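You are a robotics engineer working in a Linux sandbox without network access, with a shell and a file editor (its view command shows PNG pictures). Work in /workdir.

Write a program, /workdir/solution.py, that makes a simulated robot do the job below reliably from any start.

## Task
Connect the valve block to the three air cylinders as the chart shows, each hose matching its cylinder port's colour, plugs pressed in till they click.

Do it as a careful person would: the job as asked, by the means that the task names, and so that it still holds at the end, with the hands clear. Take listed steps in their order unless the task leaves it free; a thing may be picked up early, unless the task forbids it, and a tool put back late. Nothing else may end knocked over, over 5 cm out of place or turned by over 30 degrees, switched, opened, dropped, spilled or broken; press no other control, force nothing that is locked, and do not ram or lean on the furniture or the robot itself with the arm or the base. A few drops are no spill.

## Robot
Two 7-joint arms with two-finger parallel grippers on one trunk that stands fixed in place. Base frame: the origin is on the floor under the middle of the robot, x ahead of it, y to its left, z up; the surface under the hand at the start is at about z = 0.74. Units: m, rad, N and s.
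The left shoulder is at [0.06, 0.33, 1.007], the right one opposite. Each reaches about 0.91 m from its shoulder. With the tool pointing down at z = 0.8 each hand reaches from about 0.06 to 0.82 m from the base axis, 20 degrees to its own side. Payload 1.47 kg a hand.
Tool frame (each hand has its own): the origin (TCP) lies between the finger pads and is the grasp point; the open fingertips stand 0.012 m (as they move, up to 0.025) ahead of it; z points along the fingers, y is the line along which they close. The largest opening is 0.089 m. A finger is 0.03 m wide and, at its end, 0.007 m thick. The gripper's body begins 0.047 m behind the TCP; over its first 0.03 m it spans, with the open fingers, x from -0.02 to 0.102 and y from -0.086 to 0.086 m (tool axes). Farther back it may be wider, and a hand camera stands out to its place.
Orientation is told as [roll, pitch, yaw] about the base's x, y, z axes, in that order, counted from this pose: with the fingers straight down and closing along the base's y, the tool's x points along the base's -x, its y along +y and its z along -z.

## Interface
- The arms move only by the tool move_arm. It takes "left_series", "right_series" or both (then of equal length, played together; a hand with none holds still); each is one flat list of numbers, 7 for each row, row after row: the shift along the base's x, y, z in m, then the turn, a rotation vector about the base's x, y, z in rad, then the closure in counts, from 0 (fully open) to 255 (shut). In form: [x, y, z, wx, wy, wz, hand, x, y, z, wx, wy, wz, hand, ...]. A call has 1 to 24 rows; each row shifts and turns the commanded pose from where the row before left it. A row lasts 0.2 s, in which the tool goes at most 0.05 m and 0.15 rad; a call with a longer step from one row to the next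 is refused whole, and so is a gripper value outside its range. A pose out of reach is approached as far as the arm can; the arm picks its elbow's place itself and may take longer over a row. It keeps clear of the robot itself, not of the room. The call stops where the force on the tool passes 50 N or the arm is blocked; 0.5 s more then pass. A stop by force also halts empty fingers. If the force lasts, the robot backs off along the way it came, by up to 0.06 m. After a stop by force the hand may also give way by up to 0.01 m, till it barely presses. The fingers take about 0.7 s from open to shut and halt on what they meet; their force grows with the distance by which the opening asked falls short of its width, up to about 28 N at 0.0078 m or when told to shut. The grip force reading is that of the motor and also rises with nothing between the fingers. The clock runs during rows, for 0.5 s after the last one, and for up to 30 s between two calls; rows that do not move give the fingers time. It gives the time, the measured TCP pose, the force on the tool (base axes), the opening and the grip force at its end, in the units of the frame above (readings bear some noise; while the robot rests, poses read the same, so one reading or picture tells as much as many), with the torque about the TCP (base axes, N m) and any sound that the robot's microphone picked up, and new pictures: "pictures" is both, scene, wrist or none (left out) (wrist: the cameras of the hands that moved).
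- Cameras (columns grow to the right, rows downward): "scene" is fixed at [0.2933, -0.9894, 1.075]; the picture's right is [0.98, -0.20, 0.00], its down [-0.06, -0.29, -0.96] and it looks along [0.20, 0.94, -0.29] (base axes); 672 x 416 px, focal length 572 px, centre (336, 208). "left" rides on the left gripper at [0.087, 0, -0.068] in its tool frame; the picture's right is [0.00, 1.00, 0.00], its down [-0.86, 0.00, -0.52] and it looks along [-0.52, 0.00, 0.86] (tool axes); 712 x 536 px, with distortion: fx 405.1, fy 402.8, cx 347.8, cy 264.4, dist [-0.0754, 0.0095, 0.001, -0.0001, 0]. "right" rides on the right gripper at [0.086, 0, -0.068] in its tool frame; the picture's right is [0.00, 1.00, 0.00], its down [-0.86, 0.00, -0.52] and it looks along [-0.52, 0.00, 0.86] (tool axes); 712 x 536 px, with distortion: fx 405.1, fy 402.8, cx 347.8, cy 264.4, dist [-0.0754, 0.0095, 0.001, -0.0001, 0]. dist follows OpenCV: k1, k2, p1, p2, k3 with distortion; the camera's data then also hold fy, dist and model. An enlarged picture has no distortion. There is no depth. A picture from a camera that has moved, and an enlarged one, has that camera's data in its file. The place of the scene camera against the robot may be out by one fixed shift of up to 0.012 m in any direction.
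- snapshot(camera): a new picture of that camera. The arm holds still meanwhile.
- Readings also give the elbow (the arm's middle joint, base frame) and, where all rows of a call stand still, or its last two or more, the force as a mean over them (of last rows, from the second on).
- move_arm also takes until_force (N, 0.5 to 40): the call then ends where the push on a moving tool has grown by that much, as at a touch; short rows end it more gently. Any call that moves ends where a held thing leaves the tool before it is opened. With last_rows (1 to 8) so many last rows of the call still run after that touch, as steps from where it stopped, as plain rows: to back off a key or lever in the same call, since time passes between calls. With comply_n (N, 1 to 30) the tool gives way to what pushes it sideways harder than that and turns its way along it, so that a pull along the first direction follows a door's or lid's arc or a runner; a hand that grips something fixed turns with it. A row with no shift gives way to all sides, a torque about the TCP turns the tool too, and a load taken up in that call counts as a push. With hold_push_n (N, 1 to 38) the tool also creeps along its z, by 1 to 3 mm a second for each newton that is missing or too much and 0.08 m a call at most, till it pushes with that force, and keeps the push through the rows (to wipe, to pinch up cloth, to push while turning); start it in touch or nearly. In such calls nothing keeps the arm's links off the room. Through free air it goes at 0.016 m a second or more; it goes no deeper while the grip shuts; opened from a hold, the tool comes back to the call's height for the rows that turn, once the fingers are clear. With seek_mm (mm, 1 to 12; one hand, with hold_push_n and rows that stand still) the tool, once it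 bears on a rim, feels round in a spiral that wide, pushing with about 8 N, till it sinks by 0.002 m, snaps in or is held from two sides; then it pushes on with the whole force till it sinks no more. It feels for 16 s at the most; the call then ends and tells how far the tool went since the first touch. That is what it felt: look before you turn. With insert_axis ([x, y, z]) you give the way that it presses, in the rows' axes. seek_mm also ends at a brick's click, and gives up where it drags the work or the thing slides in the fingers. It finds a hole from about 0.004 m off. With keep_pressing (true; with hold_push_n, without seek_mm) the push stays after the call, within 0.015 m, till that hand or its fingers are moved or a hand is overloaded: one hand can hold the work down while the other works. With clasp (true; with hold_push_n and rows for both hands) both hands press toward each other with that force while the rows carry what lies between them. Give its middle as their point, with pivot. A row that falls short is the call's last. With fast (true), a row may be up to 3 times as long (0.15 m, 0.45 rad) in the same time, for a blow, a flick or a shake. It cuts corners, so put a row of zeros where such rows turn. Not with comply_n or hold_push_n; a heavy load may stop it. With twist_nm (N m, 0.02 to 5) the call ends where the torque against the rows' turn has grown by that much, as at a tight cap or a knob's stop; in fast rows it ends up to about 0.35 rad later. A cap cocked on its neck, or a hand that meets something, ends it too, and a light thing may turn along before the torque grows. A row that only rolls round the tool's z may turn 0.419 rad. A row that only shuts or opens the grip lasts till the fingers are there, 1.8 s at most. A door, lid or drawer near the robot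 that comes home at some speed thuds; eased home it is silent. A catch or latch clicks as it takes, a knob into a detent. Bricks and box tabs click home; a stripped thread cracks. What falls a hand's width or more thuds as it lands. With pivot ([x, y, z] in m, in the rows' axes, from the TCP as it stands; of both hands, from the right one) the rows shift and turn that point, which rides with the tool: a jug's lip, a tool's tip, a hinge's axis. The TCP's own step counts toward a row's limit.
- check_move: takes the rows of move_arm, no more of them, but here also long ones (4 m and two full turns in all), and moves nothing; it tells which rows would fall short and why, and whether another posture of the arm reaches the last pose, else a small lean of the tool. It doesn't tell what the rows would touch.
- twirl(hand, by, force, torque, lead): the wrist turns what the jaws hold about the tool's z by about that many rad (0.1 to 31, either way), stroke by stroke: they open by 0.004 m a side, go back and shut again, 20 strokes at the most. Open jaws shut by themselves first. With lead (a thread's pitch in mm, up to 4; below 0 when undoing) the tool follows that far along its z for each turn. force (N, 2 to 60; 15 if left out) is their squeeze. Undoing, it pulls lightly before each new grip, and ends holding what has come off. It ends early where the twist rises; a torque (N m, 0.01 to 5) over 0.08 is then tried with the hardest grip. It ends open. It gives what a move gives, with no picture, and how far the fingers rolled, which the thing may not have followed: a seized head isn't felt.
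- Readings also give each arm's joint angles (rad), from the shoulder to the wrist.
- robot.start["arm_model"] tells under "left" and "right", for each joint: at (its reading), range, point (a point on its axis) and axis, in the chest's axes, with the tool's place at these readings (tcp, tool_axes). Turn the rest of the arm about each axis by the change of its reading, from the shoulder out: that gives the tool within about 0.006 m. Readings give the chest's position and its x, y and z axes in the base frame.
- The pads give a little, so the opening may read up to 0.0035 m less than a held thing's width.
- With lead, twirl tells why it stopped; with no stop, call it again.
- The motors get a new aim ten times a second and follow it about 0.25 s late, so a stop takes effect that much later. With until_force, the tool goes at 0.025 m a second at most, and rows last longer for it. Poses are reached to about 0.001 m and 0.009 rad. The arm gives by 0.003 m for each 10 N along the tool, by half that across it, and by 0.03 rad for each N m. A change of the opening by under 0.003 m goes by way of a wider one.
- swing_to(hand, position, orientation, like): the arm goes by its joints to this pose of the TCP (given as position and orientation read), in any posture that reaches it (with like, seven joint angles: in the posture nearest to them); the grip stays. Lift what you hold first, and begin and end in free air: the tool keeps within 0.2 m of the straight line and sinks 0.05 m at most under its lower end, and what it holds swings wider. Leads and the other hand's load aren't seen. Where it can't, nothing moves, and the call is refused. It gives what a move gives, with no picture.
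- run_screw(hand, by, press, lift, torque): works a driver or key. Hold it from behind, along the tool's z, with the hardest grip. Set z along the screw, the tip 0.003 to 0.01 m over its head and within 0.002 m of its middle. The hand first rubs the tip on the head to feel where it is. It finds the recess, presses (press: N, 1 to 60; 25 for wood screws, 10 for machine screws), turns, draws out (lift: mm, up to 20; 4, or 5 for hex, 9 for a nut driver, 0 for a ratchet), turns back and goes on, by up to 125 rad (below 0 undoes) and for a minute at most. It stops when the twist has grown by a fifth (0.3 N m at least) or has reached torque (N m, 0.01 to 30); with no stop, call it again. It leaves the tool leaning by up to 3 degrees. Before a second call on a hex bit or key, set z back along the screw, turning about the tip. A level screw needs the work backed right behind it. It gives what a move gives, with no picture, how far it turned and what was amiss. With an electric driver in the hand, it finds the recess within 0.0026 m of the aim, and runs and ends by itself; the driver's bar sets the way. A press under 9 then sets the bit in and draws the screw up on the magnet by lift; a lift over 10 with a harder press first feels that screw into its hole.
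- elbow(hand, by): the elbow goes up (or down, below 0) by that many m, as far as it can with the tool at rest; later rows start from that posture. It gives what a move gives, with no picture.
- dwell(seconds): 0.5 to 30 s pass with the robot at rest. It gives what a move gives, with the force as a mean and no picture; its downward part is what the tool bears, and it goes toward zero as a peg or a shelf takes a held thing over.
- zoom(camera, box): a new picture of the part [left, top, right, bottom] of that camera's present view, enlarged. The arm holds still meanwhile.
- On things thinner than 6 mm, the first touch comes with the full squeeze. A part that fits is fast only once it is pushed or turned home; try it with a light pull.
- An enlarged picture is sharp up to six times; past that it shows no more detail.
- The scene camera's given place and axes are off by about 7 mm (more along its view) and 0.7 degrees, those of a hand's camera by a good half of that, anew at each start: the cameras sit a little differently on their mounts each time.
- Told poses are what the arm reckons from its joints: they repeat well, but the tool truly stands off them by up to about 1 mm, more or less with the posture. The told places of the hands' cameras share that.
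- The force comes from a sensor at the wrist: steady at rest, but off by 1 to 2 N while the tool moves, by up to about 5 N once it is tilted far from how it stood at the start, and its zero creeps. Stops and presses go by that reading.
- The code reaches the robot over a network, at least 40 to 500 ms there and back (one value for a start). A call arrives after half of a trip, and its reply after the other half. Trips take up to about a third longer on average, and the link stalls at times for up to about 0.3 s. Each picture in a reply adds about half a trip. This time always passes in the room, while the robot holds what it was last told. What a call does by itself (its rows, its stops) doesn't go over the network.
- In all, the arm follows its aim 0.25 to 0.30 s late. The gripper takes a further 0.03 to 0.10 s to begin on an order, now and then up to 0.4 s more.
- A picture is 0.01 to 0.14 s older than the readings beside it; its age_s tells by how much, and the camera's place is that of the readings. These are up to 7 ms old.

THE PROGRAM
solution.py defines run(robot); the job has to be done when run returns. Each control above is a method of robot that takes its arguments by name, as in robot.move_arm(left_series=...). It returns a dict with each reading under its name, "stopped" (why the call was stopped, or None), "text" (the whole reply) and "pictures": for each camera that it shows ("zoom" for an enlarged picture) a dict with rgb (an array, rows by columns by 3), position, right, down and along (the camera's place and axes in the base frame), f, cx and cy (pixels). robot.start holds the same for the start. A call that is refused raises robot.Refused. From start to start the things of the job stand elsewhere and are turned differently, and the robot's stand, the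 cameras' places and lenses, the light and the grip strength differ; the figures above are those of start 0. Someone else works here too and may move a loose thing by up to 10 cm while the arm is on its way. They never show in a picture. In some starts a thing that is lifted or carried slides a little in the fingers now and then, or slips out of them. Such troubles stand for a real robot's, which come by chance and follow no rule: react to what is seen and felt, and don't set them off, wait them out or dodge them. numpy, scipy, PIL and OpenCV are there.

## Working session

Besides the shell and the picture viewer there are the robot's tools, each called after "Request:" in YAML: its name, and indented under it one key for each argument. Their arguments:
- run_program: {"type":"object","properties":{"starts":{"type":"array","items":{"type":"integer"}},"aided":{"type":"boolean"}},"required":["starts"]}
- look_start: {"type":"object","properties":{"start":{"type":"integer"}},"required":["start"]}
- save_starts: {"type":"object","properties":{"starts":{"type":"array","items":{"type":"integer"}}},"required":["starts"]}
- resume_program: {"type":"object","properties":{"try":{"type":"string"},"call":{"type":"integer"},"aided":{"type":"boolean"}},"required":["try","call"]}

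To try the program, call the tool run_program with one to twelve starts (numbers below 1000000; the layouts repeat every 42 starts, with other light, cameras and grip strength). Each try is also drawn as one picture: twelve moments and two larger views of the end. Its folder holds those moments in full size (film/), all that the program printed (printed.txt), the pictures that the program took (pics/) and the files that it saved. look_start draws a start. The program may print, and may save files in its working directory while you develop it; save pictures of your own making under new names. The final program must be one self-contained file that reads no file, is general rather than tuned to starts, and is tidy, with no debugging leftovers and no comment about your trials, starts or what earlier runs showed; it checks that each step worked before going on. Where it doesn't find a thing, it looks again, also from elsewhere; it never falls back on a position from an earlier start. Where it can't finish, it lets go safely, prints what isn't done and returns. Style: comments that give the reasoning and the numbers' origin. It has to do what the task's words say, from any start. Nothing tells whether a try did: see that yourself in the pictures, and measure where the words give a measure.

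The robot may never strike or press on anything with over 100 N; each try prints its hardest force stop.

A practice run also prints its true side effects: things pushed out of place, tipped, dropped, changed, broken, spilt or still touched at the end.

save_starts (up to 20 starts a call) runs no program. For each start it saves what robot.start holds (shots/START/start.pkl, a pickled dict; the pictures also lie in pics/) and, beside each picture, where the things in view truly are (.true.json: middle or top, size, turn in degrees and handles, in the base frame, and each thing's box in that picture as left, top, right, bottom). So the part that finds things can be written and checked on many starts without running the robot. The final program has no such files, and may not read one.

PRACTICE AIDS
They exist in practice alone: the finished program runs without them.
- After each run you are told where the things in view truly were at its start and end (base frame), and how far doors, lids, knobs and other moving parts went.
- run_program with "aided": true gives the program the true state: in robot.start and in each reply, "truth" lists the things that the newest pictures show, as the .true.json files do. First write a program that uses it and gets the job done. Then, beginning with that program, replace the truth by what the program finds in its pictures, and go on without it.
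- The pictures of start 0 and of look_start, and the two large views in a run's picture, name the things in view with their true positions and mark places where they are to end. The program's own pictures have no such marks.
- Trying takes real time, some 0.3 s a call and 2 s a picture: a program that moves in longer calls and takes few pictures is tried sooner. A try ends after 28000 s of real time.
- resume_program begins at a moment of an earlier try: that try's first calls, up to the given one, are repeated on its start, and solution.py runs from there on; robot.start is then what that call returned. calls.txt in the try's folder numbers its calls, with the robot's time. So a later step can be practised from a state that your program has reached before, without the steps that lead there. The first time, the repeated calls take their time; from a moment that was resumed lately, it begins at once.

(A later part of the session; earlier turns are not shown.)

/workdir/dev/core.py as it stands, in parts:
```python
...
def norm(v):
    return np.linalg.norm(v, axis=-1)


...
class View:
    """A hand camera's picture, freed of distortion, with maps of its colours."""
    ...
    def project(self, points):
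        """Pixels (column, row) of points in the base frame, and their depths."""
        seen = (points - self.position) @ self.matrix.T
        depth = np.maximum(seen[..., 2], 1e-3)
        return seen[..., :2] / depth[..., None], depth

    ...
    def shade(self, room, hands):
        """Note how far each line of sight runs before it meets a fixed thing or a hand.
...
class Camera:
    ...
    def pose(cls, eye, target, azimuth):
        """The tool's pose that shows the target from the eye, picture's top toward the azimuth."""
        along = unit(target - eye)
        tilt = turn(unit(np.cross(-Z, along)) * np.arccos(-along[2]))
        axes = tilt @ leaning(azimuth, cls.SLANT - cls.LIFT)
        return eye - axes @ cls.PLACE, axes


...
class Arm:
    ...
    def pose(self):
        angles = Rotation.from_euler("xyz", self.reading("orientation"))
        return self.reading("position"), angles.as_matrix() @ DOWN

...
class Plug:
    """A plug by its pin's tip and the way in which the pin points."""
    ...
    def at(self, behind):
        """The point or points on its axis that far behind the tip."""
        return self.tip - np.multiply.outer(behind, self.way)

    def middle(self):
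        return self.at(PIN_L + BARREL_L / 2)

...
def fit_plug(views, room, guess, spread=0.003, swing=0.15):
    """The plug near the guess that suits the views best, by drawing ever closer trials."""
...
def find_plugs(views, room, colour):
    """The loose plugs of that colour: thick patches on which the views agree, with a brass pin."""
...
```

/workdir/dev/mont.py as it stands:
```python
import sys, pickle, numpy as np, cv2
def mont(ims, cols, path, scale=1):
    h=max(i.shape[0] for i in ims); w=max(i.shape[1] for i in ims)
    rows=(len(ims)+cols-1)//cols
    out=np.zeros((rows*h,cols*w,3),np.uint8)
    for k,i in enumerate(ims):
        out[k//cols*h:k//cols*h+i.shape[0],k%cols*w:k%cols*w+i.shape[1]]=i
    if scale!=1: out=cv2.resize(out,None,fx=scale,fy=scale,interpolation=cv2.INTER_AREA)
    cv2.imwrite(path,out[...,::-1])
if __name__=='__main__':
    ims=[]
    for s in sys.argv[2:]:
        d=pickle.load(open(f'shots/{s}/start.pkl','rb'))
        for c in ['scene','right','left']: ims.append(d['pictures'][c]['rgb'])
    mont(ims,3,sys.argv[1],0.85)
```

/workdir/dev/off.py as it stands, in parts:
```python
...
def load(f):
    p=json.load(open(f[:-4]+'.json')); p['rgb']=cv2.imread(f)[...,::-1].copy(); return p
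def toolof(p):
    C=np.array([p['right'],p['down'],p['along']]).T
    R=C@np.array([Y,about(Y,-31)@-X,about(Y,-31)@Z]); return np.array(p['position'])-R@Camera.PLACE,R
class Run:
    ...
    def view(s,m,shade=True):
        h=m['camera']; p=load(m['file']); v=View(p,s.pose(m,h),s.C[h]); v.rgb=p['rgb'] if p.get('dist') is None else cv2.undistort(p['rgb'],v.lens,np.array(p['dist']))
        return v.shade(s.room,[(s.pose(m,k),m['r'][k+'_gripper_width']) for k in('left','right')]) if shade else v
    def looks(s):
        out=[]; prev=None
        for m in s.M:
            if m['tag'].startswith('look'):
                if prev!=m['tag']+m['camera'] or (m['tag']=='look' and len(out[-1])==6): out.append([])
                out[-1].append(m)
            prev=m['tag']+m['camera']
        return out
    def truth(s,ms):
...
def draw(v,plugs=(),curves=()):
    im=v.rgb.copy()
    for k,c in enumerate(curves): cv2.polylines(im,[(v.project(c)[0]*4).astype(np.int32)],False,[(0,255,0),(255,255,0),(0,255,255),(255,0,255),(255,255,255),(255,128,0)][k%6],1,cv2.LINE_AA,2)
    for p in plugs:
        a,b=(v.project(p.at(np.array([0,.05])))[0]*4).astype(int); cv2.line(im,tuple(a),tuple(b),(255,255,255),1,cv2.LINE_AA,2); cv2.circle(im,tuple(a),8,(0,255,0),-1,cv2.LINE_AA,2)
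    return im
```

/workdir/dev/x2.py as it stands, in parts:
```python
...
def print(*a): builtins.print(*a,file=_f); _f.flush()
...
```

```bash
cd /workdir; cat dev/x2.py dev/off.py dev/t5.py dev/pp.py dev/m.py
```

```text
import builtins, time, json
_f=open('log.txt','a')
def print(*a): builtins.print(*a,file=_f); _f.flush()
np.set_printoptions(precision=4,suppress=True,linewidth=200)
def truth_plugs(L):
    T=L.readings.get('truth'); T=T['things'] if isinstance(T,dict) else T
    out=[]; h=None
    for t in T or []:
        if 'plug' in t['name']:
            a=np.radians(t['yaw']-90); d=np.radians(90-t['tilt']); u=np.array([np.cos(a)*np.cos(d),np.sin(a)*np.cos(d),-np.sin(d)])
            p=Plug(t['name'].split()[0],np.array(t['centre'])+0.021*u,u); p.hose=h; p.raw=t; out.append(p)
        else: h=np.array(t['centre'])
    return out
_meta=open('meta.jsonl','a'); NC=[0]; TAG=['']
_call=Link.call
def call(s,control,**kw):
    r=_call(s,control,**kw); NC[0]+=1
    if control in('snapshot','zoom'):
        _meta.write(json.dumps({'n':NC[0],'tag':TAG[0],'camera':kw['camera'],'r':{k:v for k,v in r.items() if k not in('pictures','text')}},default=lambda o:o.tolist())+'\n'); _meta.flush()
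    if r['stopped'] and 'sank' not in r['stopped']: print('   STOP',NC[0],control,r['stopped'][:150])
    return r
Link.call=call
def run(robot):
    L=Link(robot); room=Room(); A={h:Arm(L,room,h) for h in('left','right')}; left,right=A['left'],A['right']; left.other,right.other=right,left
    sc=robot.start['pictures']['scene']
    def sz(P,half):
        d=np.array(P)-sc['position']; z=d@sc['along']; u=sc['cx']+sc['f']*(d@sc['right'])/z; v=sc['cy']+sc['f']*(d@sc['down'])/z
        w=max(56,sc['f']*half/z); h=w*0.62; u=np.clip(u,w,672-w); v=np.clip(v,h,416-h); TAG[0]='scene'
        L.call('zoom',camera='scene',box=[int(x) for x in(u-w,v-h,u+w,v+h)])
    def show(a,tag):
        r=L.readings; print(tag,NC[0],'t',r['t'],'F',a.reading('contact_force'),'w',a.width(),[l[-30:] for l in r['text'].split('\n') if 'went' in l or 'heard' in l])
    for a in(right,left): a.grip(OPENING); a.park()
    TAG[0]='survey'
    left.aim(np.array([0.55,0.05,1.2]),np.array([0.62,0.05,PORT_Z])); V=[left.picture()]; pl=find_fixture(V[0]); print(pl)
    place=lambda x,y,z:np.array([pl[0]+x,pl[1]+y,z])
    for a in(left,right):
        s=a.side
        if s==1: TAG[0]='chart'; a.aim(place(0.0,0,1.12),place(0.38,0,0.86)); cv=a.picture()
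        TAG[0]='survey'
        for e in[(0.06,0,1.02),(-0.10,0.0,1.0),(0.05,0.18*s,1.02),(-0.02,-0.12*s,1.05)]:
            a.aim(place(*e),place(0.09,0,PORT_Z)); V.append(a.picture())
        a.park()
    pl=calibrate(V,pl); print(pl,left.camera.error*1e3,right.camera.error*1e3); room.add_fixture(pl[:2],pl[2])
    cv.aim(left.camera.error); ch=Chart(cv); lines=ch.lines(); print(ch.corner,lines,ch.cylinder_order(V[1],room)); room.add_chart(ch.corner,ch.axes,ch.WIDTH,ch.HEIGHT)
    _meta.write(json.dumps({'cal':[list(pl),list(left.camera.error),list(right.camera.error)],'cast':[[float(x) for x in a.camera.cast] for a in(left,right)],'chart':[ch.corner.tolist(),ch.axes.tolist()]})+'\n')
    seated={}
    def look(a):
        s=a.side; P=[]; TAG[0]='look'
        for e,t in[((-.15,-.08*s,1.18),(.08,.03*s,.84)),((-.10,.10*s,1.14),(.10,.20*s,.76)),((.14,.12*s,1.17),(.13,.25*s,.76)),((.14,.38*s,1.14),(.12,.28*s,.76)),((-.02,.28*s,1.16),(.08,.02*s,.84)),((-.08,.36*s,1.12),(.12,.30*s,.76))]:
            a.aim(room.place(*e),room.place(*t)); a.picture()
            for p in truth_plugs(L):
                if all(norm(p.tip-o.tip)>0.005 for o in P): P.append(p)
        return P
    def solids(P,but): return np.concatenate([np.zeros((0,4))]+[p.spheres() for p in P if p is not but]+[Plug('',room.ports[k]-PIN_L*Z,-Z).spheres() for k in seated])
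    def stubs(): return np.array([[*(room.ports[k]+h*Z),HOSE_R] for k in seated for h in np.arange(0.04,0.16,0.008)]).reshape(-1,4)
    def one(a,c,key,other):
        P=look(a); free=[p for p in P if p.colour==c and all(norm(p.at(PIN_L)-room.ports[k])>0.012 for k in seated)]
        if other in seated:
            anch=[p for p in P if norm(p.at(PIN_L)-room.ports[other])<0.012][0]; free=[p for p in free if norm(p.hose-anch.hose)<0.004]
        free.sort(key=lambda p:abs(p.tip[1]-pl[1]))
        ok=[g for g in(56,62,68) if entries(a,Plug(c,[0,0,0],[0,0,1]).seen_from(gripping(Plug(c,[0,0,0],[0,0,1]),g,0,0.003,0.0056)),key,solids([],None),stubs())]
        for p in free:
            G=grips(a,p,ok or [56],[0.003],solids(P,p),stubs())
            if G: break
        else:
            p=free[0]; G=grips(a,p,[90,75,105,120,60],[0,0.006],solids(P,p),stubs()); print('stage',p.tip,p.way,len(G))
            if not G: raise Trouble('no grip')
            _,g,pose,q=G[0]; a.travel((pose[0]+0.05*Z,pose[1]),q); a.slide(*pose); a.grip(0); h=p.seen_from(a.pose()); a.slide(pose[0]+0.04*Z)
            t=room.place(-0.06,0.27*a.side,0.748); t[0]=min(t[0],0.47); goal=gripping(Plug(c,t,about(Z,-25*a.side)@-X),g,0,0,0.0056); a.travel((goal[0]+0.04*Z,goal[1])); a.slide(*goal); a.grip(OPENING); a.slide(goal[0]+0.06*Z); return
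        _,g,pose,q=G[0]; print('pick',p.tip,p.way,g,ok)
        TAG[0]='near'
        for d in((-.09,0.03,.2),(.02,-.09,.2),(.03,.09,.2)): a.aim(p.middle()+np.array(d)*[1,a.side,1]+0.03*Z,p.middle()); a.close_up(p.middle(),0.07)
        a.other.aim(room.place(-0.08,0.38*a.other.side,1.0),room.place(0,0,0.84))
        a.travel((pose[0]+0.05*Z,pose[1]),q); TAG[0]='pre'; a.close_up(p.middle(),0.04)
        n=min(truth_plugs(L),key=lambda o:norm(o.tip-p.tip))
        if norm(n.tip-p.tip)>0.003: print('moved',n.tip-p.tip); return
        a.slide(*pose,step=0.015); a.grip(0); show(a,'shut'); held=p.seen_from(a.pose())
        def check(tag):
            TAG[0]=tag; a.close_up(held.carried(a.pose()).at(0.04),0.02); T=[o.seen_from(a.pose()) for o in truth_plugs(L)]; T=[o for o in T if norm(o.tip-held.tip)<0.04]
            if not T or a.width()<0.01: a.grip(OPENING); raise Trouble('lost '+tag)
            o=min(T,key=lambda o:norm(o.tip-held.tip)); print('  held',tag,NC[0],np.round((o.tip-held.tip)*1e3,1),'dpitch %.1f'%np.degrees(np.arctan2(-o.way[0],o.way[2])-np.arctan2(-held.way[0],held.way[2]))); return o
        a.slide(pose[0]+0.05*Z); held=check('lifted')
        E=entries(a,held,key,solids([],None),stubs())
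        if not E: a.slide(pose[0]+0.003*Z); a.grip(OPENING); raise Trouble('no entry')
        _,az,outer,q=E[0]; port=room.ports[key]; print('entry',key,az,np.round(q,1),[(round(float(e[0]),2),e[1]) for e in E[:4]])
        def wish(pos,ax):
            t=pos+ax@held.tip; w=40*np.maximum(t[:,2]-0.87,0)+100*np.maximum(0.03-room.gaps(t),0)
            return w+(100*np.maximum(norm(t-room.ports[other])-0.27,0) if other in seated else 0)
        a.travel(upright(held,outer,az),q,wish); held=check('outer'); TAG[0]='watch'; a.other.close_up(held.carried(a.pose()).at(0.015),0.05)
        a.slide(*upright(held,port+HOVER*Z,az),until_force=6); held=check('hover'); TAG[0]='watch'; a.other.close_up(held.carried(a.pose()).at(0.015),0.05)
        a.slide(*upright(held,port+0.003*Z,az),step=0.01); sz(port+0.06*Z,0.22)
        r=a.rows([np.zeros(6)]*3,hold_push_n=18,seek_mm=5,insert_axis=[0,0,-1]); show(a,'seek')
        if 'snap' not in r['text']:
            print(r['stopped']); a.slide(a.pose()[0]+0.03*Z); check('failed')
        else: seated[key]=c
        a.grip(OPENING); p0,R=a.pose(); a.slide(p0-0.035*R[:,2]); a.slide(a.pose()[0]+outer-port-HOVER*Z,until_force=5); show(a,'off')
        room.hoses=stubs()[:,:3]; sz(room.place(0.08,0,0.86),0.3)
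    order=sorted(lines,key=lambda l:(-(l[2] if l[0]=='blue' else 2-l[2]),l[0]=='blue'))
    for c,v,k in order:
        a=left if c=='blue' else right; ends=sorted([('valve',v),(c,k)],key=lambda e:-PORTS[e][1]*a.side); print('=====',c,ends)
        for key,other in(ends,ends[::-1]):
            for attempt in range(4):
                try: a.other.park(); one(a,c,key,other)
                except Trouble as e: print('trouble',NC[0],e)
                except IndexError as e: print('index',NC[0],e)
                if key in seated: break
            else: print('giving up'); return
    look(a); a.park(); a.other.park()
import sys,glob,json,pickle,time,re; sys.path.insert(0,'/workdir/dev')
from core import *
from mont import mont
np.set_printoptions(precision=4,suppress=True,linewidth=200)
def load(f):
    p=json.load(open(f[:-4]+'.json')); p['rgb']=cv2.imread(f)[...,::-1].copy(); return p
def toolof(p):
    C=np.array([p['right'],p['down'],p['along']]).T
    R=C@np.array([Y,about(Y,-31)@-X,about(Y,-31)@Z]); return np.array(p['position'])-R@Camera.PLACE,R
class Run:
    def __init__(s,run):
        s.dir=f'/workdir/runs/{run}'; F={int(f.split('/')[-1].split('_')[0]):f for f in glob.glob(s.dir+'/pics/*.png')}
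        M=[json.loads(l) for l in open(s.dir+'/meta.jsonl')]; s.M=[m for m in M if 'n' in m]
        for m,n in zip(s.M,sorted(n for n in F if n>0)): m['file']=F[n]
        s.C={'left':Camera(),'right':Camera()}; s.room=Room()
        for c in M:
            if 'cal' in c:
                for h,e,k in zip(('left','right'),c['cal'][1:],c['cast']): s.C[h].error=np.array(e); s.C[h].cast=k
                s.room.add_fixture(c['cal'][0][:2],c['cal'][0][2]); s.room.add_chart(np.array(c['chart'][0]),np.array(c['chart'][1]),Chart.WIDTH,Chart.HEIGHT)
    def pose(s,m,h): return np.array(m['r'][h+'_position']),Rotation.from_euler('xyz',m['r'][h+'_orientation']).as_matrix()@DOWN
    def view(s,m,shade=True):
        h=m['camera']; p=load(m['file']); v=View(p,s.pose(m,h),s.C[h]); v.rgb=p['rgb'] if p.get('dist') is None else cv2.undistort(p['rgb'],v.lens,np.array(p['dist']))
        return v.shade(s.room,[(s.pose(m,k),m['r'][k+'_gripper_width']) for k in('left','right')]) if shade else v
    def looks(s):
        out=[]; prev=None
        for m in s.M:
            if m['tag'].startswith('look'):
                if prev!=m['tag']+m['camera'] or (m['tag']=='look' and len(out[-1])==6): out.append([])
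                out[-1].append(m)
            prev=m['tag']+m['camera']
        return out
    def truth(s,ms):
        P=[]
        for m in ms:
            T=m['r'].get('truth') or []; T=T['things'] if isinstance(T,dict) else T; h=None
            for t in T:
                if 'plug' in t['name']:
                    a=np.radians(t['yaw']-90); d=np.radians(90-t['tilt']); u=np.array([np.cos(a)*np.cos(d),np.sin(a)*np.cos(d),-np.sin(d)])
                    p=Plug(t['name'].split()[0],np.array(t['centre'])+0.021*u,u); p.hose=h; p.raw=t
                    if all(norm(p.at(.021)-o.at(.021))>0.004 for o in P): P.append(p)
                else: h=np.array(t['centre'])
        return P
def draw(v,plugs=(),curves=()):
    im=v.rgb.copy()
    for k,c in enumerate(curves): cv2.polylines(im,[(v.project(c)[0]*4).astype(np.int32)],False,[(0,255,0),(255,255,0),(0,255,255),(255,0,255),(255,255,255),(255,128,0)][k%6],1,cv2.LINE_AA,2)
    for p in plugs:
        a,b=(v.project(p.at(np.array([0,.05])))[0]*4).astype(int); cv2.line(im,tuple(a),tuple(b),(255,255,255),1,cv2.LINE_AA,2); cv2.circle(im,tuple(a),8,(0,255,0),-1,cv2.LINE_AA,2)
    return im
from off import *
for run in sys.argv[1:]:
    R=Run(run)
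    for ms in R.looks():
        t=time.time(); V=[R.view(m) for m in ms]; t1=time.time(); c='red' if ms[0]['camera']=='right' else 'blue'
        P=find_plugs(V,R.room,c); T=[p for p in R.truth(ms) if p.colour==c and abs(p.way[2])<0.95]; out=[]
        for p in P:
            o=min(T,key=lambda o:norm(o.at(.021)-p.at(.021))); e=p.at(.021)-o.at(.021)
            out.append('%.1f:%.1f/%.1f/%d'%(p.misfit,norm(e)*1e3,e@p.way*1e3,np.degrees(np.arccos(min(1,abs(p.way@o.way))))))
        print(run,ms[0]['n'],len(P),len(T),' '.join(out),'t %.1f %.1f'%(t1-t,time.time()-t1))
"python3 dev/pp.py run cols scale n1 n2 ... (call numbers, or a-b[:tag])"
import sys,glob,json; sys.path.insert(0,'/workdir/dev')
from mont import mont
import cv2
run,cols,sc=sys.argv[1],int(sys.argv[2]),float(sys.argv[3])
F={int(f.split('/')[-1].split('_')[0]):f for f in glob.glob(f'/workdir/runs/{run}/pics/*.png')}
M=[json.loads(l) for l in open(f'/workdir/runs/{run}/meta.jsonl')]; M=[m for m in M if 'n' in m]
N=sorted(n for n in F if n>0); file={m['n']:F[n] for m,n in zip(M,N)}
ims=[]
for a in sys.argv[4:]:
    a,_,tag=a.partition(':'); lo,_,hi=a.partition('-'); lo=int(lo); hi=int(hi or lo)
    for m in M:
        if lo<=m['n']<=hi and (not tag or m['tag'] in tag.split(',')) and m['n'] in file:
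            im=cv2.imread(file[m['n']])[...,::-1].copy(); cv2.putText(im,f"{m['n']} {m['tag']}",(5,25),0,0.9,(255,255,0),2); ims.append(im)
mont(ims,cols,'/workdir/view/a.png',sc)
import sys; sys.path.insert(0,'/workdir/dev')
from mont import mont
import cv2
a=sys.argv[1:]
cols=int(a[0]); sc=float(a[1])
mont([cv2.imread(f)[...,::-1] for f in a[2:]],cols,'/workdir/view/a.png',sc)
```

```bash
cd /workdir; python3 - <<'E'
import json
M=[json.loads(l) for l in open('runs/015_start9/meta.jsonl')]
for m in M[:30]:
    if 'n' in m: print(m['n'],m['tag'],m['camera'],[k for k in m['r']])
E
```

```text
6 survey left ['stopped', 'taken', 'truth']
8 chart left ['stopped', 'taken', 'truth']
10 survey left ['stopped', 'taken', 'truth']
12 survey left ['stopped', 'taken', 'truth']
14 survey left ['stopped', 'taken', 'truth']
16 survey left ['stopped', 'taken', 'truth']
19 survey right ['stopped', 'taken', 'truth']
21 survey right ['stopped', 'taken', 'truth']
23 survey right ['stopped', 'taken', 'truth']
25 survey right ['stopped', 'taken', 'truth']
29 look right ['stopped', 'taken', 'truth']
31 look right ['stopped', 'taken', 'truth']
33 look right ['stopped', 'taken', 'truth']
35 look right ['stopped', 'taken', 'truth']
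37 look right ['stopped', 'taken', 'truth']
39 look right ['stopped', 'taken', 'truth']
41 near right ['stopped', '2.25 times; it has an f, cx and cy of its own', 'truth']
43 near right ['stopped', '2.25 times; it has an f, cx and cy of its own', 'truth']
45 near right ['stopped', '2.25 times; it has an f, cx and cy of its own', 'truth']
48 pre right ['stopped', '2.54 times; it has an f, cx and cy of its own', 'truth']
52 lifted right ['stopped', '3.80 times; it has an f, cx and cy of its own', 'truth']
56 outer right ['stopped', '3.78 times; it has an f, cx and cy of its own', 'truth']
57 watch left ['stopped', '4.64 times; it has an f, cx and cy of its own', 'truth']
59 hover right ['stopped', '3.86 times; it has an f, cx and cy of its own', 'truth']
60 watch left ['stopped', '4.61 times; it has an f, cx and cy of its own', 'truth']
62 scene scene ['stopped', '2.91 times; it has an f, cx and cy of its own', 'truth']
67 scene scene ['stopped', '2.06 times; it has an f, cx and cy of its own', 'truth']
71 look right ['stopped', 'taken', 'truth']
73 look right ['stopped', 'taken', 'truth']
```

```bash
cd /workdir; python3 - <<'E'
s=open('dev/off.py').read()
s=s.replace("""        h=m['camera']; p=load(m['file']); v=View(p,s.pose(m,h),s.C[h]);""","""        h=m['camera']; p=load(m['file']); full='left_position' in m['r']; tool=s.pose(m,h) if full else toolof(p); v=View(p,tool,s.C[h]);""")
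s=s.replace("""        return v.shade(s.room,[(s.pose(m,k),m['r'][k+'_gripper_width']) for k in('left','right')]) if shade else v""","""        return v.shade(s.room,[(s.pose(m,k),m['r'][k+'_gripper_width']) for k in('left','right')] if full else [(tool,0.026)]) if shade else v""")
open('dev/off.py','w').write(s)
E
cat dev/p/[a-g]_*.py > dev/core.py; cd dev; python3 t5.py 015_start9 015_start3
```

```text
015_start9 29 6 4 1.1:1.0/-0.2/1 1.1:2.1/-0.0/1 1.1:1.2/0.2/0 1.2:2.5/-0.8/5 1.5:137.8/112.9/26 1.4:117.1/110.2/29 t 0.7 6.0
015_start9 71 5 3 1.3:1.7/-0.8/8 1.4:2.1/-1.3/8 1.1:2.2/-1.1/1 1.4:169.6/169.0/47 1.4:163.9/162.3/21 t 0.7 5.1
015_start9 111 6 6 1.4:1.2/0.7/2 1.5:2.0/1.0/2 1.6:1.1/1.0/0 1.3:2.1/1.1/1 1.4:1.5/0.1/6 1.4:4.2/0.3/6 t 0.6 3.6
015_start9 151 5 5 1.2:2.5/1.6/4 1.3:2.4/1.1/2 1.7:1.9/1.5/1 1.5:2.4/1.8/3 1.5:3.1/-1.4/2 t 0.6 3.0
015_start9 193 4 2 1.2:2.0/-1.4/5 1.1:1.4/-0.0/2 1.4:146.6/-88.8/8 1.4:113.3/-90.3/10 t 0.5 4.8
015_start9 220 4 2 1.1:1.0/-0.3/2 1.1:0.9/-0.4/6 1.3:124.9/-103.0/10 1.4:157.1/-100.1/5 t 0.5 5.1
015_start9 247 4 2 1.1:3.1/-1.8/5 1.5:164.7/-106.2/6 1.3:132.9/-110.7/9 1.2:0.8/0.4/2 t 0.5 4.9
015_start9 274 4 2 1.1:2.1/-1.3/6 1.4:173.6/-110.7/3 1.1:0.7/-0.0/2 1.4:141.6/-114.7/5 t 0.6 5.8
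015_start3 29 5 4 1.4:4.6/-2.8/4 1.5:5.1/-3.9/2 1.6:4.5/-3.6/5 1.4:126.0/-80.4/28 1.3:4.6/-4.5/5 t 0.7 5.6
015_start3 69 4 3 1.5:5.2/-4.4/2 1.4:126.6/-78.5/29 2.0:3.9/-0.7/5 1.5:4.7/-4.2/2 t 0.6 5.6
015_start3 90 4 3 1.5:4.6/-4.4/7 1.4:4.8/-1.8/8 1.5:126.8/-77.8/31 1.3:4.5/-4.2/5 t 0.6 5.6
015_start3 132 6 6 1.9:1.8/-1.5/1 1.7:2.7/-2.7/0 2.1:2.3/-2.3/1 1.7:1.8/-1.5/4 2.1:2.0/-1.8/1 2.3:2.0/-1.9/1 t 0.8 3.5
015_start3 172 5 5 1.7:2.6/-1.1/3 1.7:1.9/-1.0/0 1.6:2.3/-1.2/1 1.7:2.7/0.3/1 1.7:2.1/-1.3/1 t 0.5 3.0
015_start3 215 4 6 1.5:1.9/-1.6/2 1.7:2.3/-1.6/2 1.9:1.6/-1.5/2 2.2:2.2/-2.2/2 t 0.6 5.6
015_start3 237 5 5 1.7:2.3/-2.0/1 2.2:1.7/-0.7/11 1.7:2.6/-1.7/3 2.0:1.5/-1.4/1 2.4:1.8/-1.7/2 t 0.6 5.7
015_start3 279 4 5 1.7:2.1/-1.8/2 1.8:2.5/-1.9/4 2.2:1.6/-1.5/1 2.5:1.7/-1.4/1 t 0.6 4.7
```

```bash
cd /workdir/dev; cat mont.py; cat > t6.py <<'E'
from off import *
R=Run(sys.argv[1]); ms=R.looks()[int(sys.argv[2])]
V=[R.view(m) for m in ms]; c='red' if ms[0]['camera']=='right' else 'blue'
P=find_plugs(V,R.room,c)
mont([draw(v,P) for v in V],3,'/workdir/view/a.png',0.9)
E
python3 t6.py 015_start3 0
```

```text
import sys, pickle, numpy as np, cv2
def mont(ims, cols, path, scale=1):
    h=max(i.shape[0] for i in ims); w=max(i.shape[1] for i in ims)
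    rows=(len(ims)+cols-1)//cols
    out=np.zeros((rows*h,cols*w,3),np.uint8)
    for k,i in enumerate(ims):
        out[k//cols*h:k//cols*h+i.shape[0],k%cols*w:k%cols*w+i.shape[1]]=i
    if scale!=1: out=cv2.resize(out,None,fx=scale,fy=scale,interpolation=cv2.INTER_AREA)
    cv2.imwrite(path,out[...,::-1])
if __name__=='__main__':
    ims=[]
    for s in sys.argv[2:]:
        d=pickle.load(open(f'shots/{s}/start.pkl','rb'))
        for c in ['scene','right','left']: ims.append(d['pictures'][c]['rgb'])
    mont(ims,3,sys.argv[1],0.85)
```

View /workdir/view/a.png

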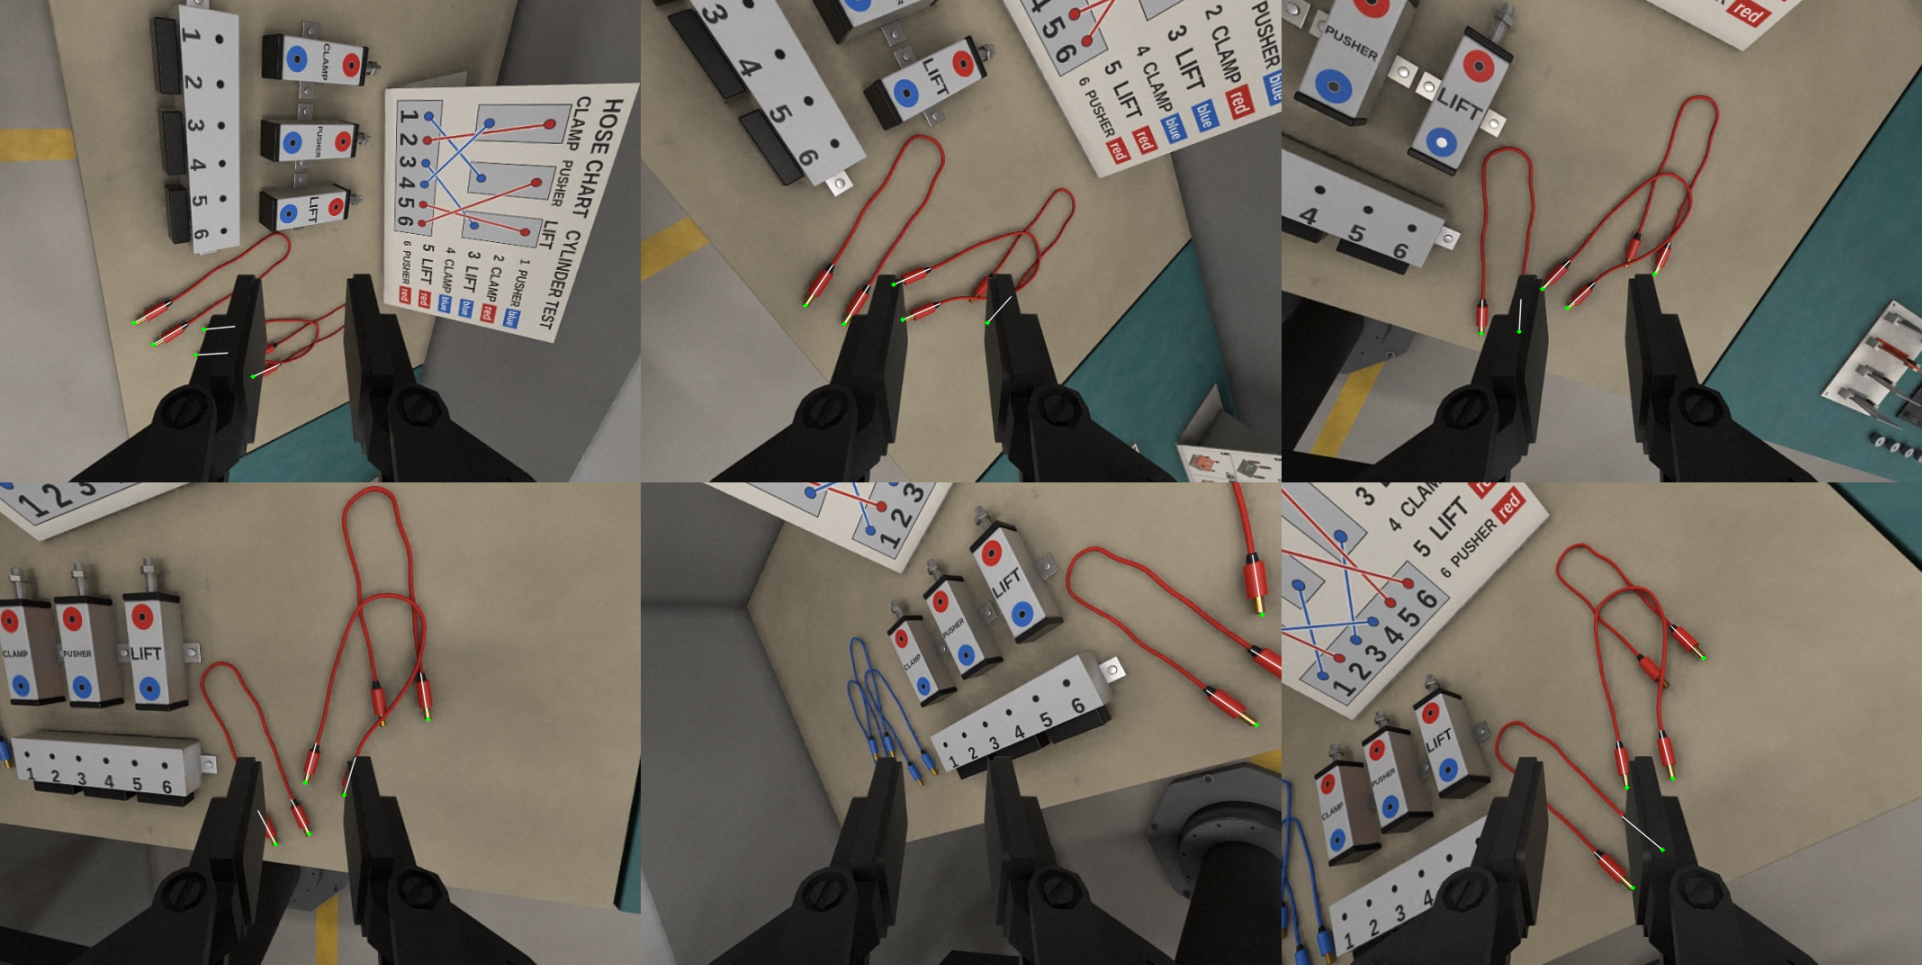

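```bash
cd /workdir/dev; cat > t7.py <<'E'
from off import *
ims=[]
for run in sys.argv[1:]:
    R=Run(run); near=[m for m in R.M if m['tag']=='near']
    for i in range(0,len(near),3):
        ms=near[i:i+3]; V=[R.view(m) for m in ms]; T=R.truth(ms)
        o=min(T,key=lambda o:sum(norm(v.project(o.middle())[0]-[356,268]) for v in V))
        if o.way[0]>0.5: o=Plug(o.colour,o.at(.042),-o.way*[1,1,-1])
        p=fit_plug(V,R.room,o,0.003,0.15); p=fit_plug(V,R.room,p,0.001,0.05); e=p.at(.021)-o.at(.021)
        print(run,ms[0]['n'],o.colour,'%.2f'%p.misfit,np.round(e*1e3,1),'along %.1f ang %.1f'%(e@p.way*1e3,np.degrees(np.arccos(min(1,abs(p.way@o.way))))),o.way)
        if i<3:
            for v in V:
                im=draw(v,[p]); a=v.project(o.at(np.array([0,.014,.042,.05])))[0].astype(int)
                for x in a: cv2.circle(im,tuple(x),2,(0,255,255),-1)
                ims.append(im); ims.append((np.dstack([v.maps[o.colour],v.maps['brass'],v.maps['dark']])*255).astype(np.uint8))
mont(ims,4,'/workdir/view/a.png',0.65)
E
python3 t7.py 015_start3 015_start9
```

```text
015_start3 41 red 0.97 [ 3.2 -0.2  1.9] along -2.9 ang 1.2 [-0.9205 -0.3907 -0.    ]
015_start3 102 red 1.00 [2.8 0.6 1.9] along -2.3 ang 2.2 [-0.6293 -0.7771 -0.    ]
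015_start3 144 blue 1.52 [1.3 1.7 0.2] along -1.5 ang 2.8 [-0.9877 -0.1564 -0.    ]
015_start3 184 blue 1.34 [2.1 1.  0.2] along -0.9 ang 0.3 [-0.7314  0.682  -0.    ]
015_start3 227 blue 1.11 [-0.1  1.   1.3] along -0.3 ang 12.7 [-0.8229  0.101  -0.5592]
015_start3 249 blue 1.10 [-0.4  2.   0.2] along 0.8 ang 12.5 [-0.8229  0.101  -0.5592]
015_start3 291 blue 1.70 [ 0.6 -0.   1.4] along -0.9 ang 12.2 [-0.7815 -0.5678 -0.2588]
015_start9 41 red 1.18 [-0.7 -0.   1.5] along 0.6 ang 1.3 [-0.9816  0.1908 -0.    ]
015_start9 83 red 1.26 [-0.8  0.1  2.7] along -0.8 ang 9.8 [-0.3846 -0.8638 -0.3256]
015_start9 123 blue 1.02 [-1.4 -0.3  1.7] along 1.0 ang 0.6 [-0.829   0.5592 -0.    ]
015_start9 163 blue 1.16 [-1.8 -1.2  1.3] along -0.9 ang 2.2 [-0.1908  0.9816 -0.    ]
015_start9 205 red 1.12 [-0.7  0.2  1.8] along 0.5 ang 1.3 [-0.8829 -0.4695 -0.    ]
015_start9 232 red 1.09 [-0.1  0.6  2.3] along -0.2 ang 0.8 [-0.866 -0.5   -0.   ]
015_start9 259 red 1.13 [-0.9  0.2  2.3] along 0.6 ang 0.9 [-0.8387 -0.5446 -0.    ]
015_start9 286 red 1.10 [-0.1  0.9  1.8] along -0.5 ang 1.3 [-0.7986 -0.6018 -0.    ]
```

View /workdir/view/a.png

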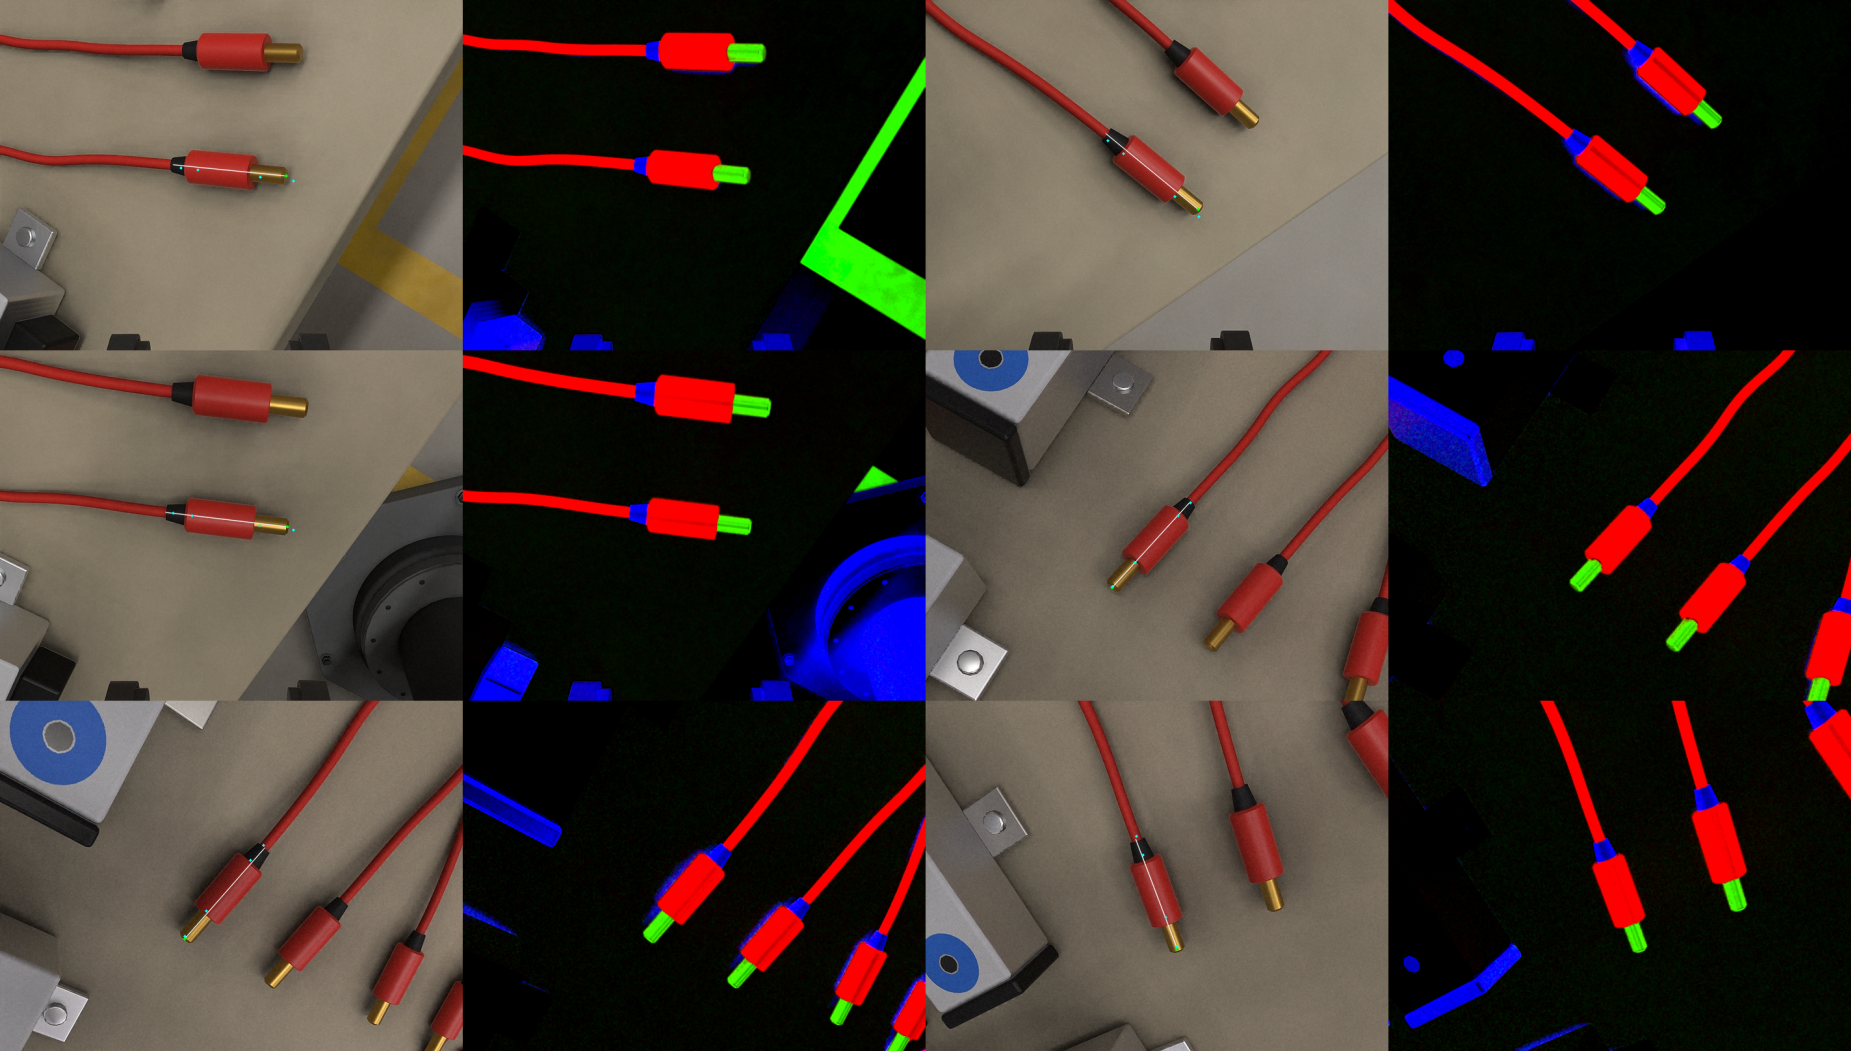

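```bash
cd /workdir/dev; cat > t8.py <<'E'
from off import *
for run in sys.argv[1:]:
    R=Run(run); print(run,R.room.origin,[c.error*1e3 for c in R.C.values()])
    seen={}
    for m in R.M[:12]:
        T=m['r'].get('truth') or []; T=T['things'] if isinstance(T,dict) else T
        for t in T: seen.setdefault(t['name'],t)
    for k,t in seen.items(): print('  ',{a:b for a,b in t.items() if a not in('box','boxes')})
E
python3 t8.py 015_start3; head -5 ../runs/015_start3/log.txt; ls ../runs/015_start3; cat ../shots/3/pics/*right*.true.json | head -c 2500
```

```text
015_start3 [ 0.5801 -0.0053  0.    ] [array([-4.8724, -4.1306,  4.1945, -7.5444, -5.589 , -4.0306]), array([-3.663 ,  0.8936,  1.8891, -7.5453,  2.7896, -8.6767])]
   {'name': 'blue air hose', 'centre': [0.682, 0.23, 0.743], 'corners': [[0.58, 0.238, 0.747], [0.588, 0.192, 0.747], [0.762, 0.224, 0.742], [0.76, 0.258, 0.742]], 'top_z': 0.747}
   {'name': 'blue hose plug', 'centre': [0.553, 0.234, 0.747], 'size': [0.014, 0.014, 0.042], 'yaw': -81.0, 'tilt': 90, 'foot_top_z': [0.74, 0.754]}
   {'name': 'red air hose', 'centre': [0.615, -0.198, 0.743], 'corners': [[0.514, -0.216, 0.747], [0.533, -0.259, 0.747], [0.696, -0.18, 0.742], [0.68, -0.147, 0.742]], 'top_z': 0.747}
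   {'name': 'red hose plug', 'centre': [0.489, -0.226, 0.747], 'size': [0.014, 0.014, 0.042], 'yaw': -67.0, 'tilt': 90, 'foot_top_z': [0.74, 0.754]}
[ 0.584 -0.01   0.   ]
[ 0.5801 -0.0053  0.0073] [-4.8724 -4.1306  4.1945 -7.5444 -5.589  -4.0306] [-3.663   0.8936  1.8891 -7.5453  2.7896 -8.6767]
[0.8534 0.0626 0.743 ] [('red', 1, 0), ('red', 5, 1), ('red', 4, 2), ('blue', 3, 0), ('blue', 0, 1), ('blue', 2, 2)] (0, 1, 2)
===== red [('valve', 1), ('red', 0)]
pick [ 0.4697 -0.2342  0.747 ] [-0.9205 -0.3907 -0.    ] 56 [56, 62, 68]
calls.txt
film
film.png
log.txt
meta.jsonl
pics
printed.txt
solution.py
{"time_s": 0.0, "things": [{"name": "blue air hose", "centre": [0.682, 0.23, 0.743], "corners": [[0.58, 0.238, 0.747], [0.588, 0.192, 0.747], [0.762, 0.224, 0.742], [0.76, 0.258, 0.742]], "top_z": 0.747}, {"name": "blue hose plug", "centre": [0.553, 0.234, 0.747], "size": [0.014, 0.014, 0.042], "yaw": -81.0, "tilt": 90, "foot_top_z": [0.74, 0.754]}, {"name": "blue hose plug", "centre": [0.561, 0.187, 0.747], "size": [0.014, 0.014, 0.042], "yaw": -81.0, "tilt": 90, "foot_top_z": [0.74, 0.754]}, {"name": "red air hose", "centre": [0.615, -0.198, 0.743], "corners": [[0.514, -0.216, 0.747], [0.533, -0.259, 0.747], [0.696, -0.18, 0.742], [0.68, -0.147, 0.742]], "top_z": 0.747, "box": [457, 129, 551, 306]}, {"name": "red hose plug", "centre": [0.489, -0.226, 0.747], "size": [0.014, 0.014, 0.042], "yaw": -67.0, "tilt": 90, "foot_top_z": [0.74, 0.754], "box": [494, 69, 520, 132]}, {"name": "red hose plug", "centre": [0.508, -0.27, 0.747], "size": [0.014, 0.014, 0.042], "yaw": -67.0, "tilt": 90, "foot_top_z": [0.74, 0.754], "box": [437, 93, 465, 154]}, {"name": "blue air hose", "centre": [0.75, 0.261, 0.745], "corners": [[0.649, 0.263, 0.747], [0.821, 0.222, 0.745], [0.833, 0.255, 0.742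], [0.661, 0.312, 0.747]], "top_z": 0.747}, {"name": "blue hose plug", "centre": [0.635, 0.321, 0.747], "size": [0.014, 0.014, 0.042], "yaw": -108.0, "tilt": 90, "foot_top_z": [0.739, 0.755]}, {"name": "blue hose plug", "centre": [0.623, 0.269, 0.747], "size": [0.014, 0.014, 0.042], "yaw": -102.0, "tilt": 89, "foot_top_z": [0.739, 0.755]}, {"name": "blue air hose", "centre": [0.689, 0.308, 0.744], "corners": [[0.589, 0.293, 0.747], [0.766, 0.285, 0.747], [0.772, 0.319, 0.744], [0.591, 0.336, 0.747]], "top_z": 0.747}, {"name": "blue hose plug", "centre": [0.564, 0.337, 0.747], "size": [0.014, 0.014, 0.042], "yaw": -93.0, "tilt": 90, "foot_top_z": [0.739, 0.755]}, {"name": "blue hose plug", "centre": [0.562, 0.293, 0.747], "size": [0.014, 0.014, 0.042], "yaw": -92.0, "tilt": 90, "foot_top_z": [0.739, 0.755]}, {"name": "red air hose", "centre": [0.688, -0.346, 0.748], "corners": [[0.591, -0.333, 0.747], [0.746, -0.397, 0.747], [0.762, -0.343, 0.747], [0.604, -0.288, 0.747]], "top_z": 0.755, "box": [300, 215, 418, 358]}, {"name": "red hose plug", "centre": [0.578, -0.281, 0.747], "size": [0.014, 0.014, 0.042], "yaw": -106.0, "tilt": 90, "foot_top_z": [0.74, 0.754], "box": [412, 177, 440, 230]}, {"name": "red hose plug", "centre": [0.565, -0.326, 0.747], "size": [0.014, 0.014, 0.042], "ya
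```

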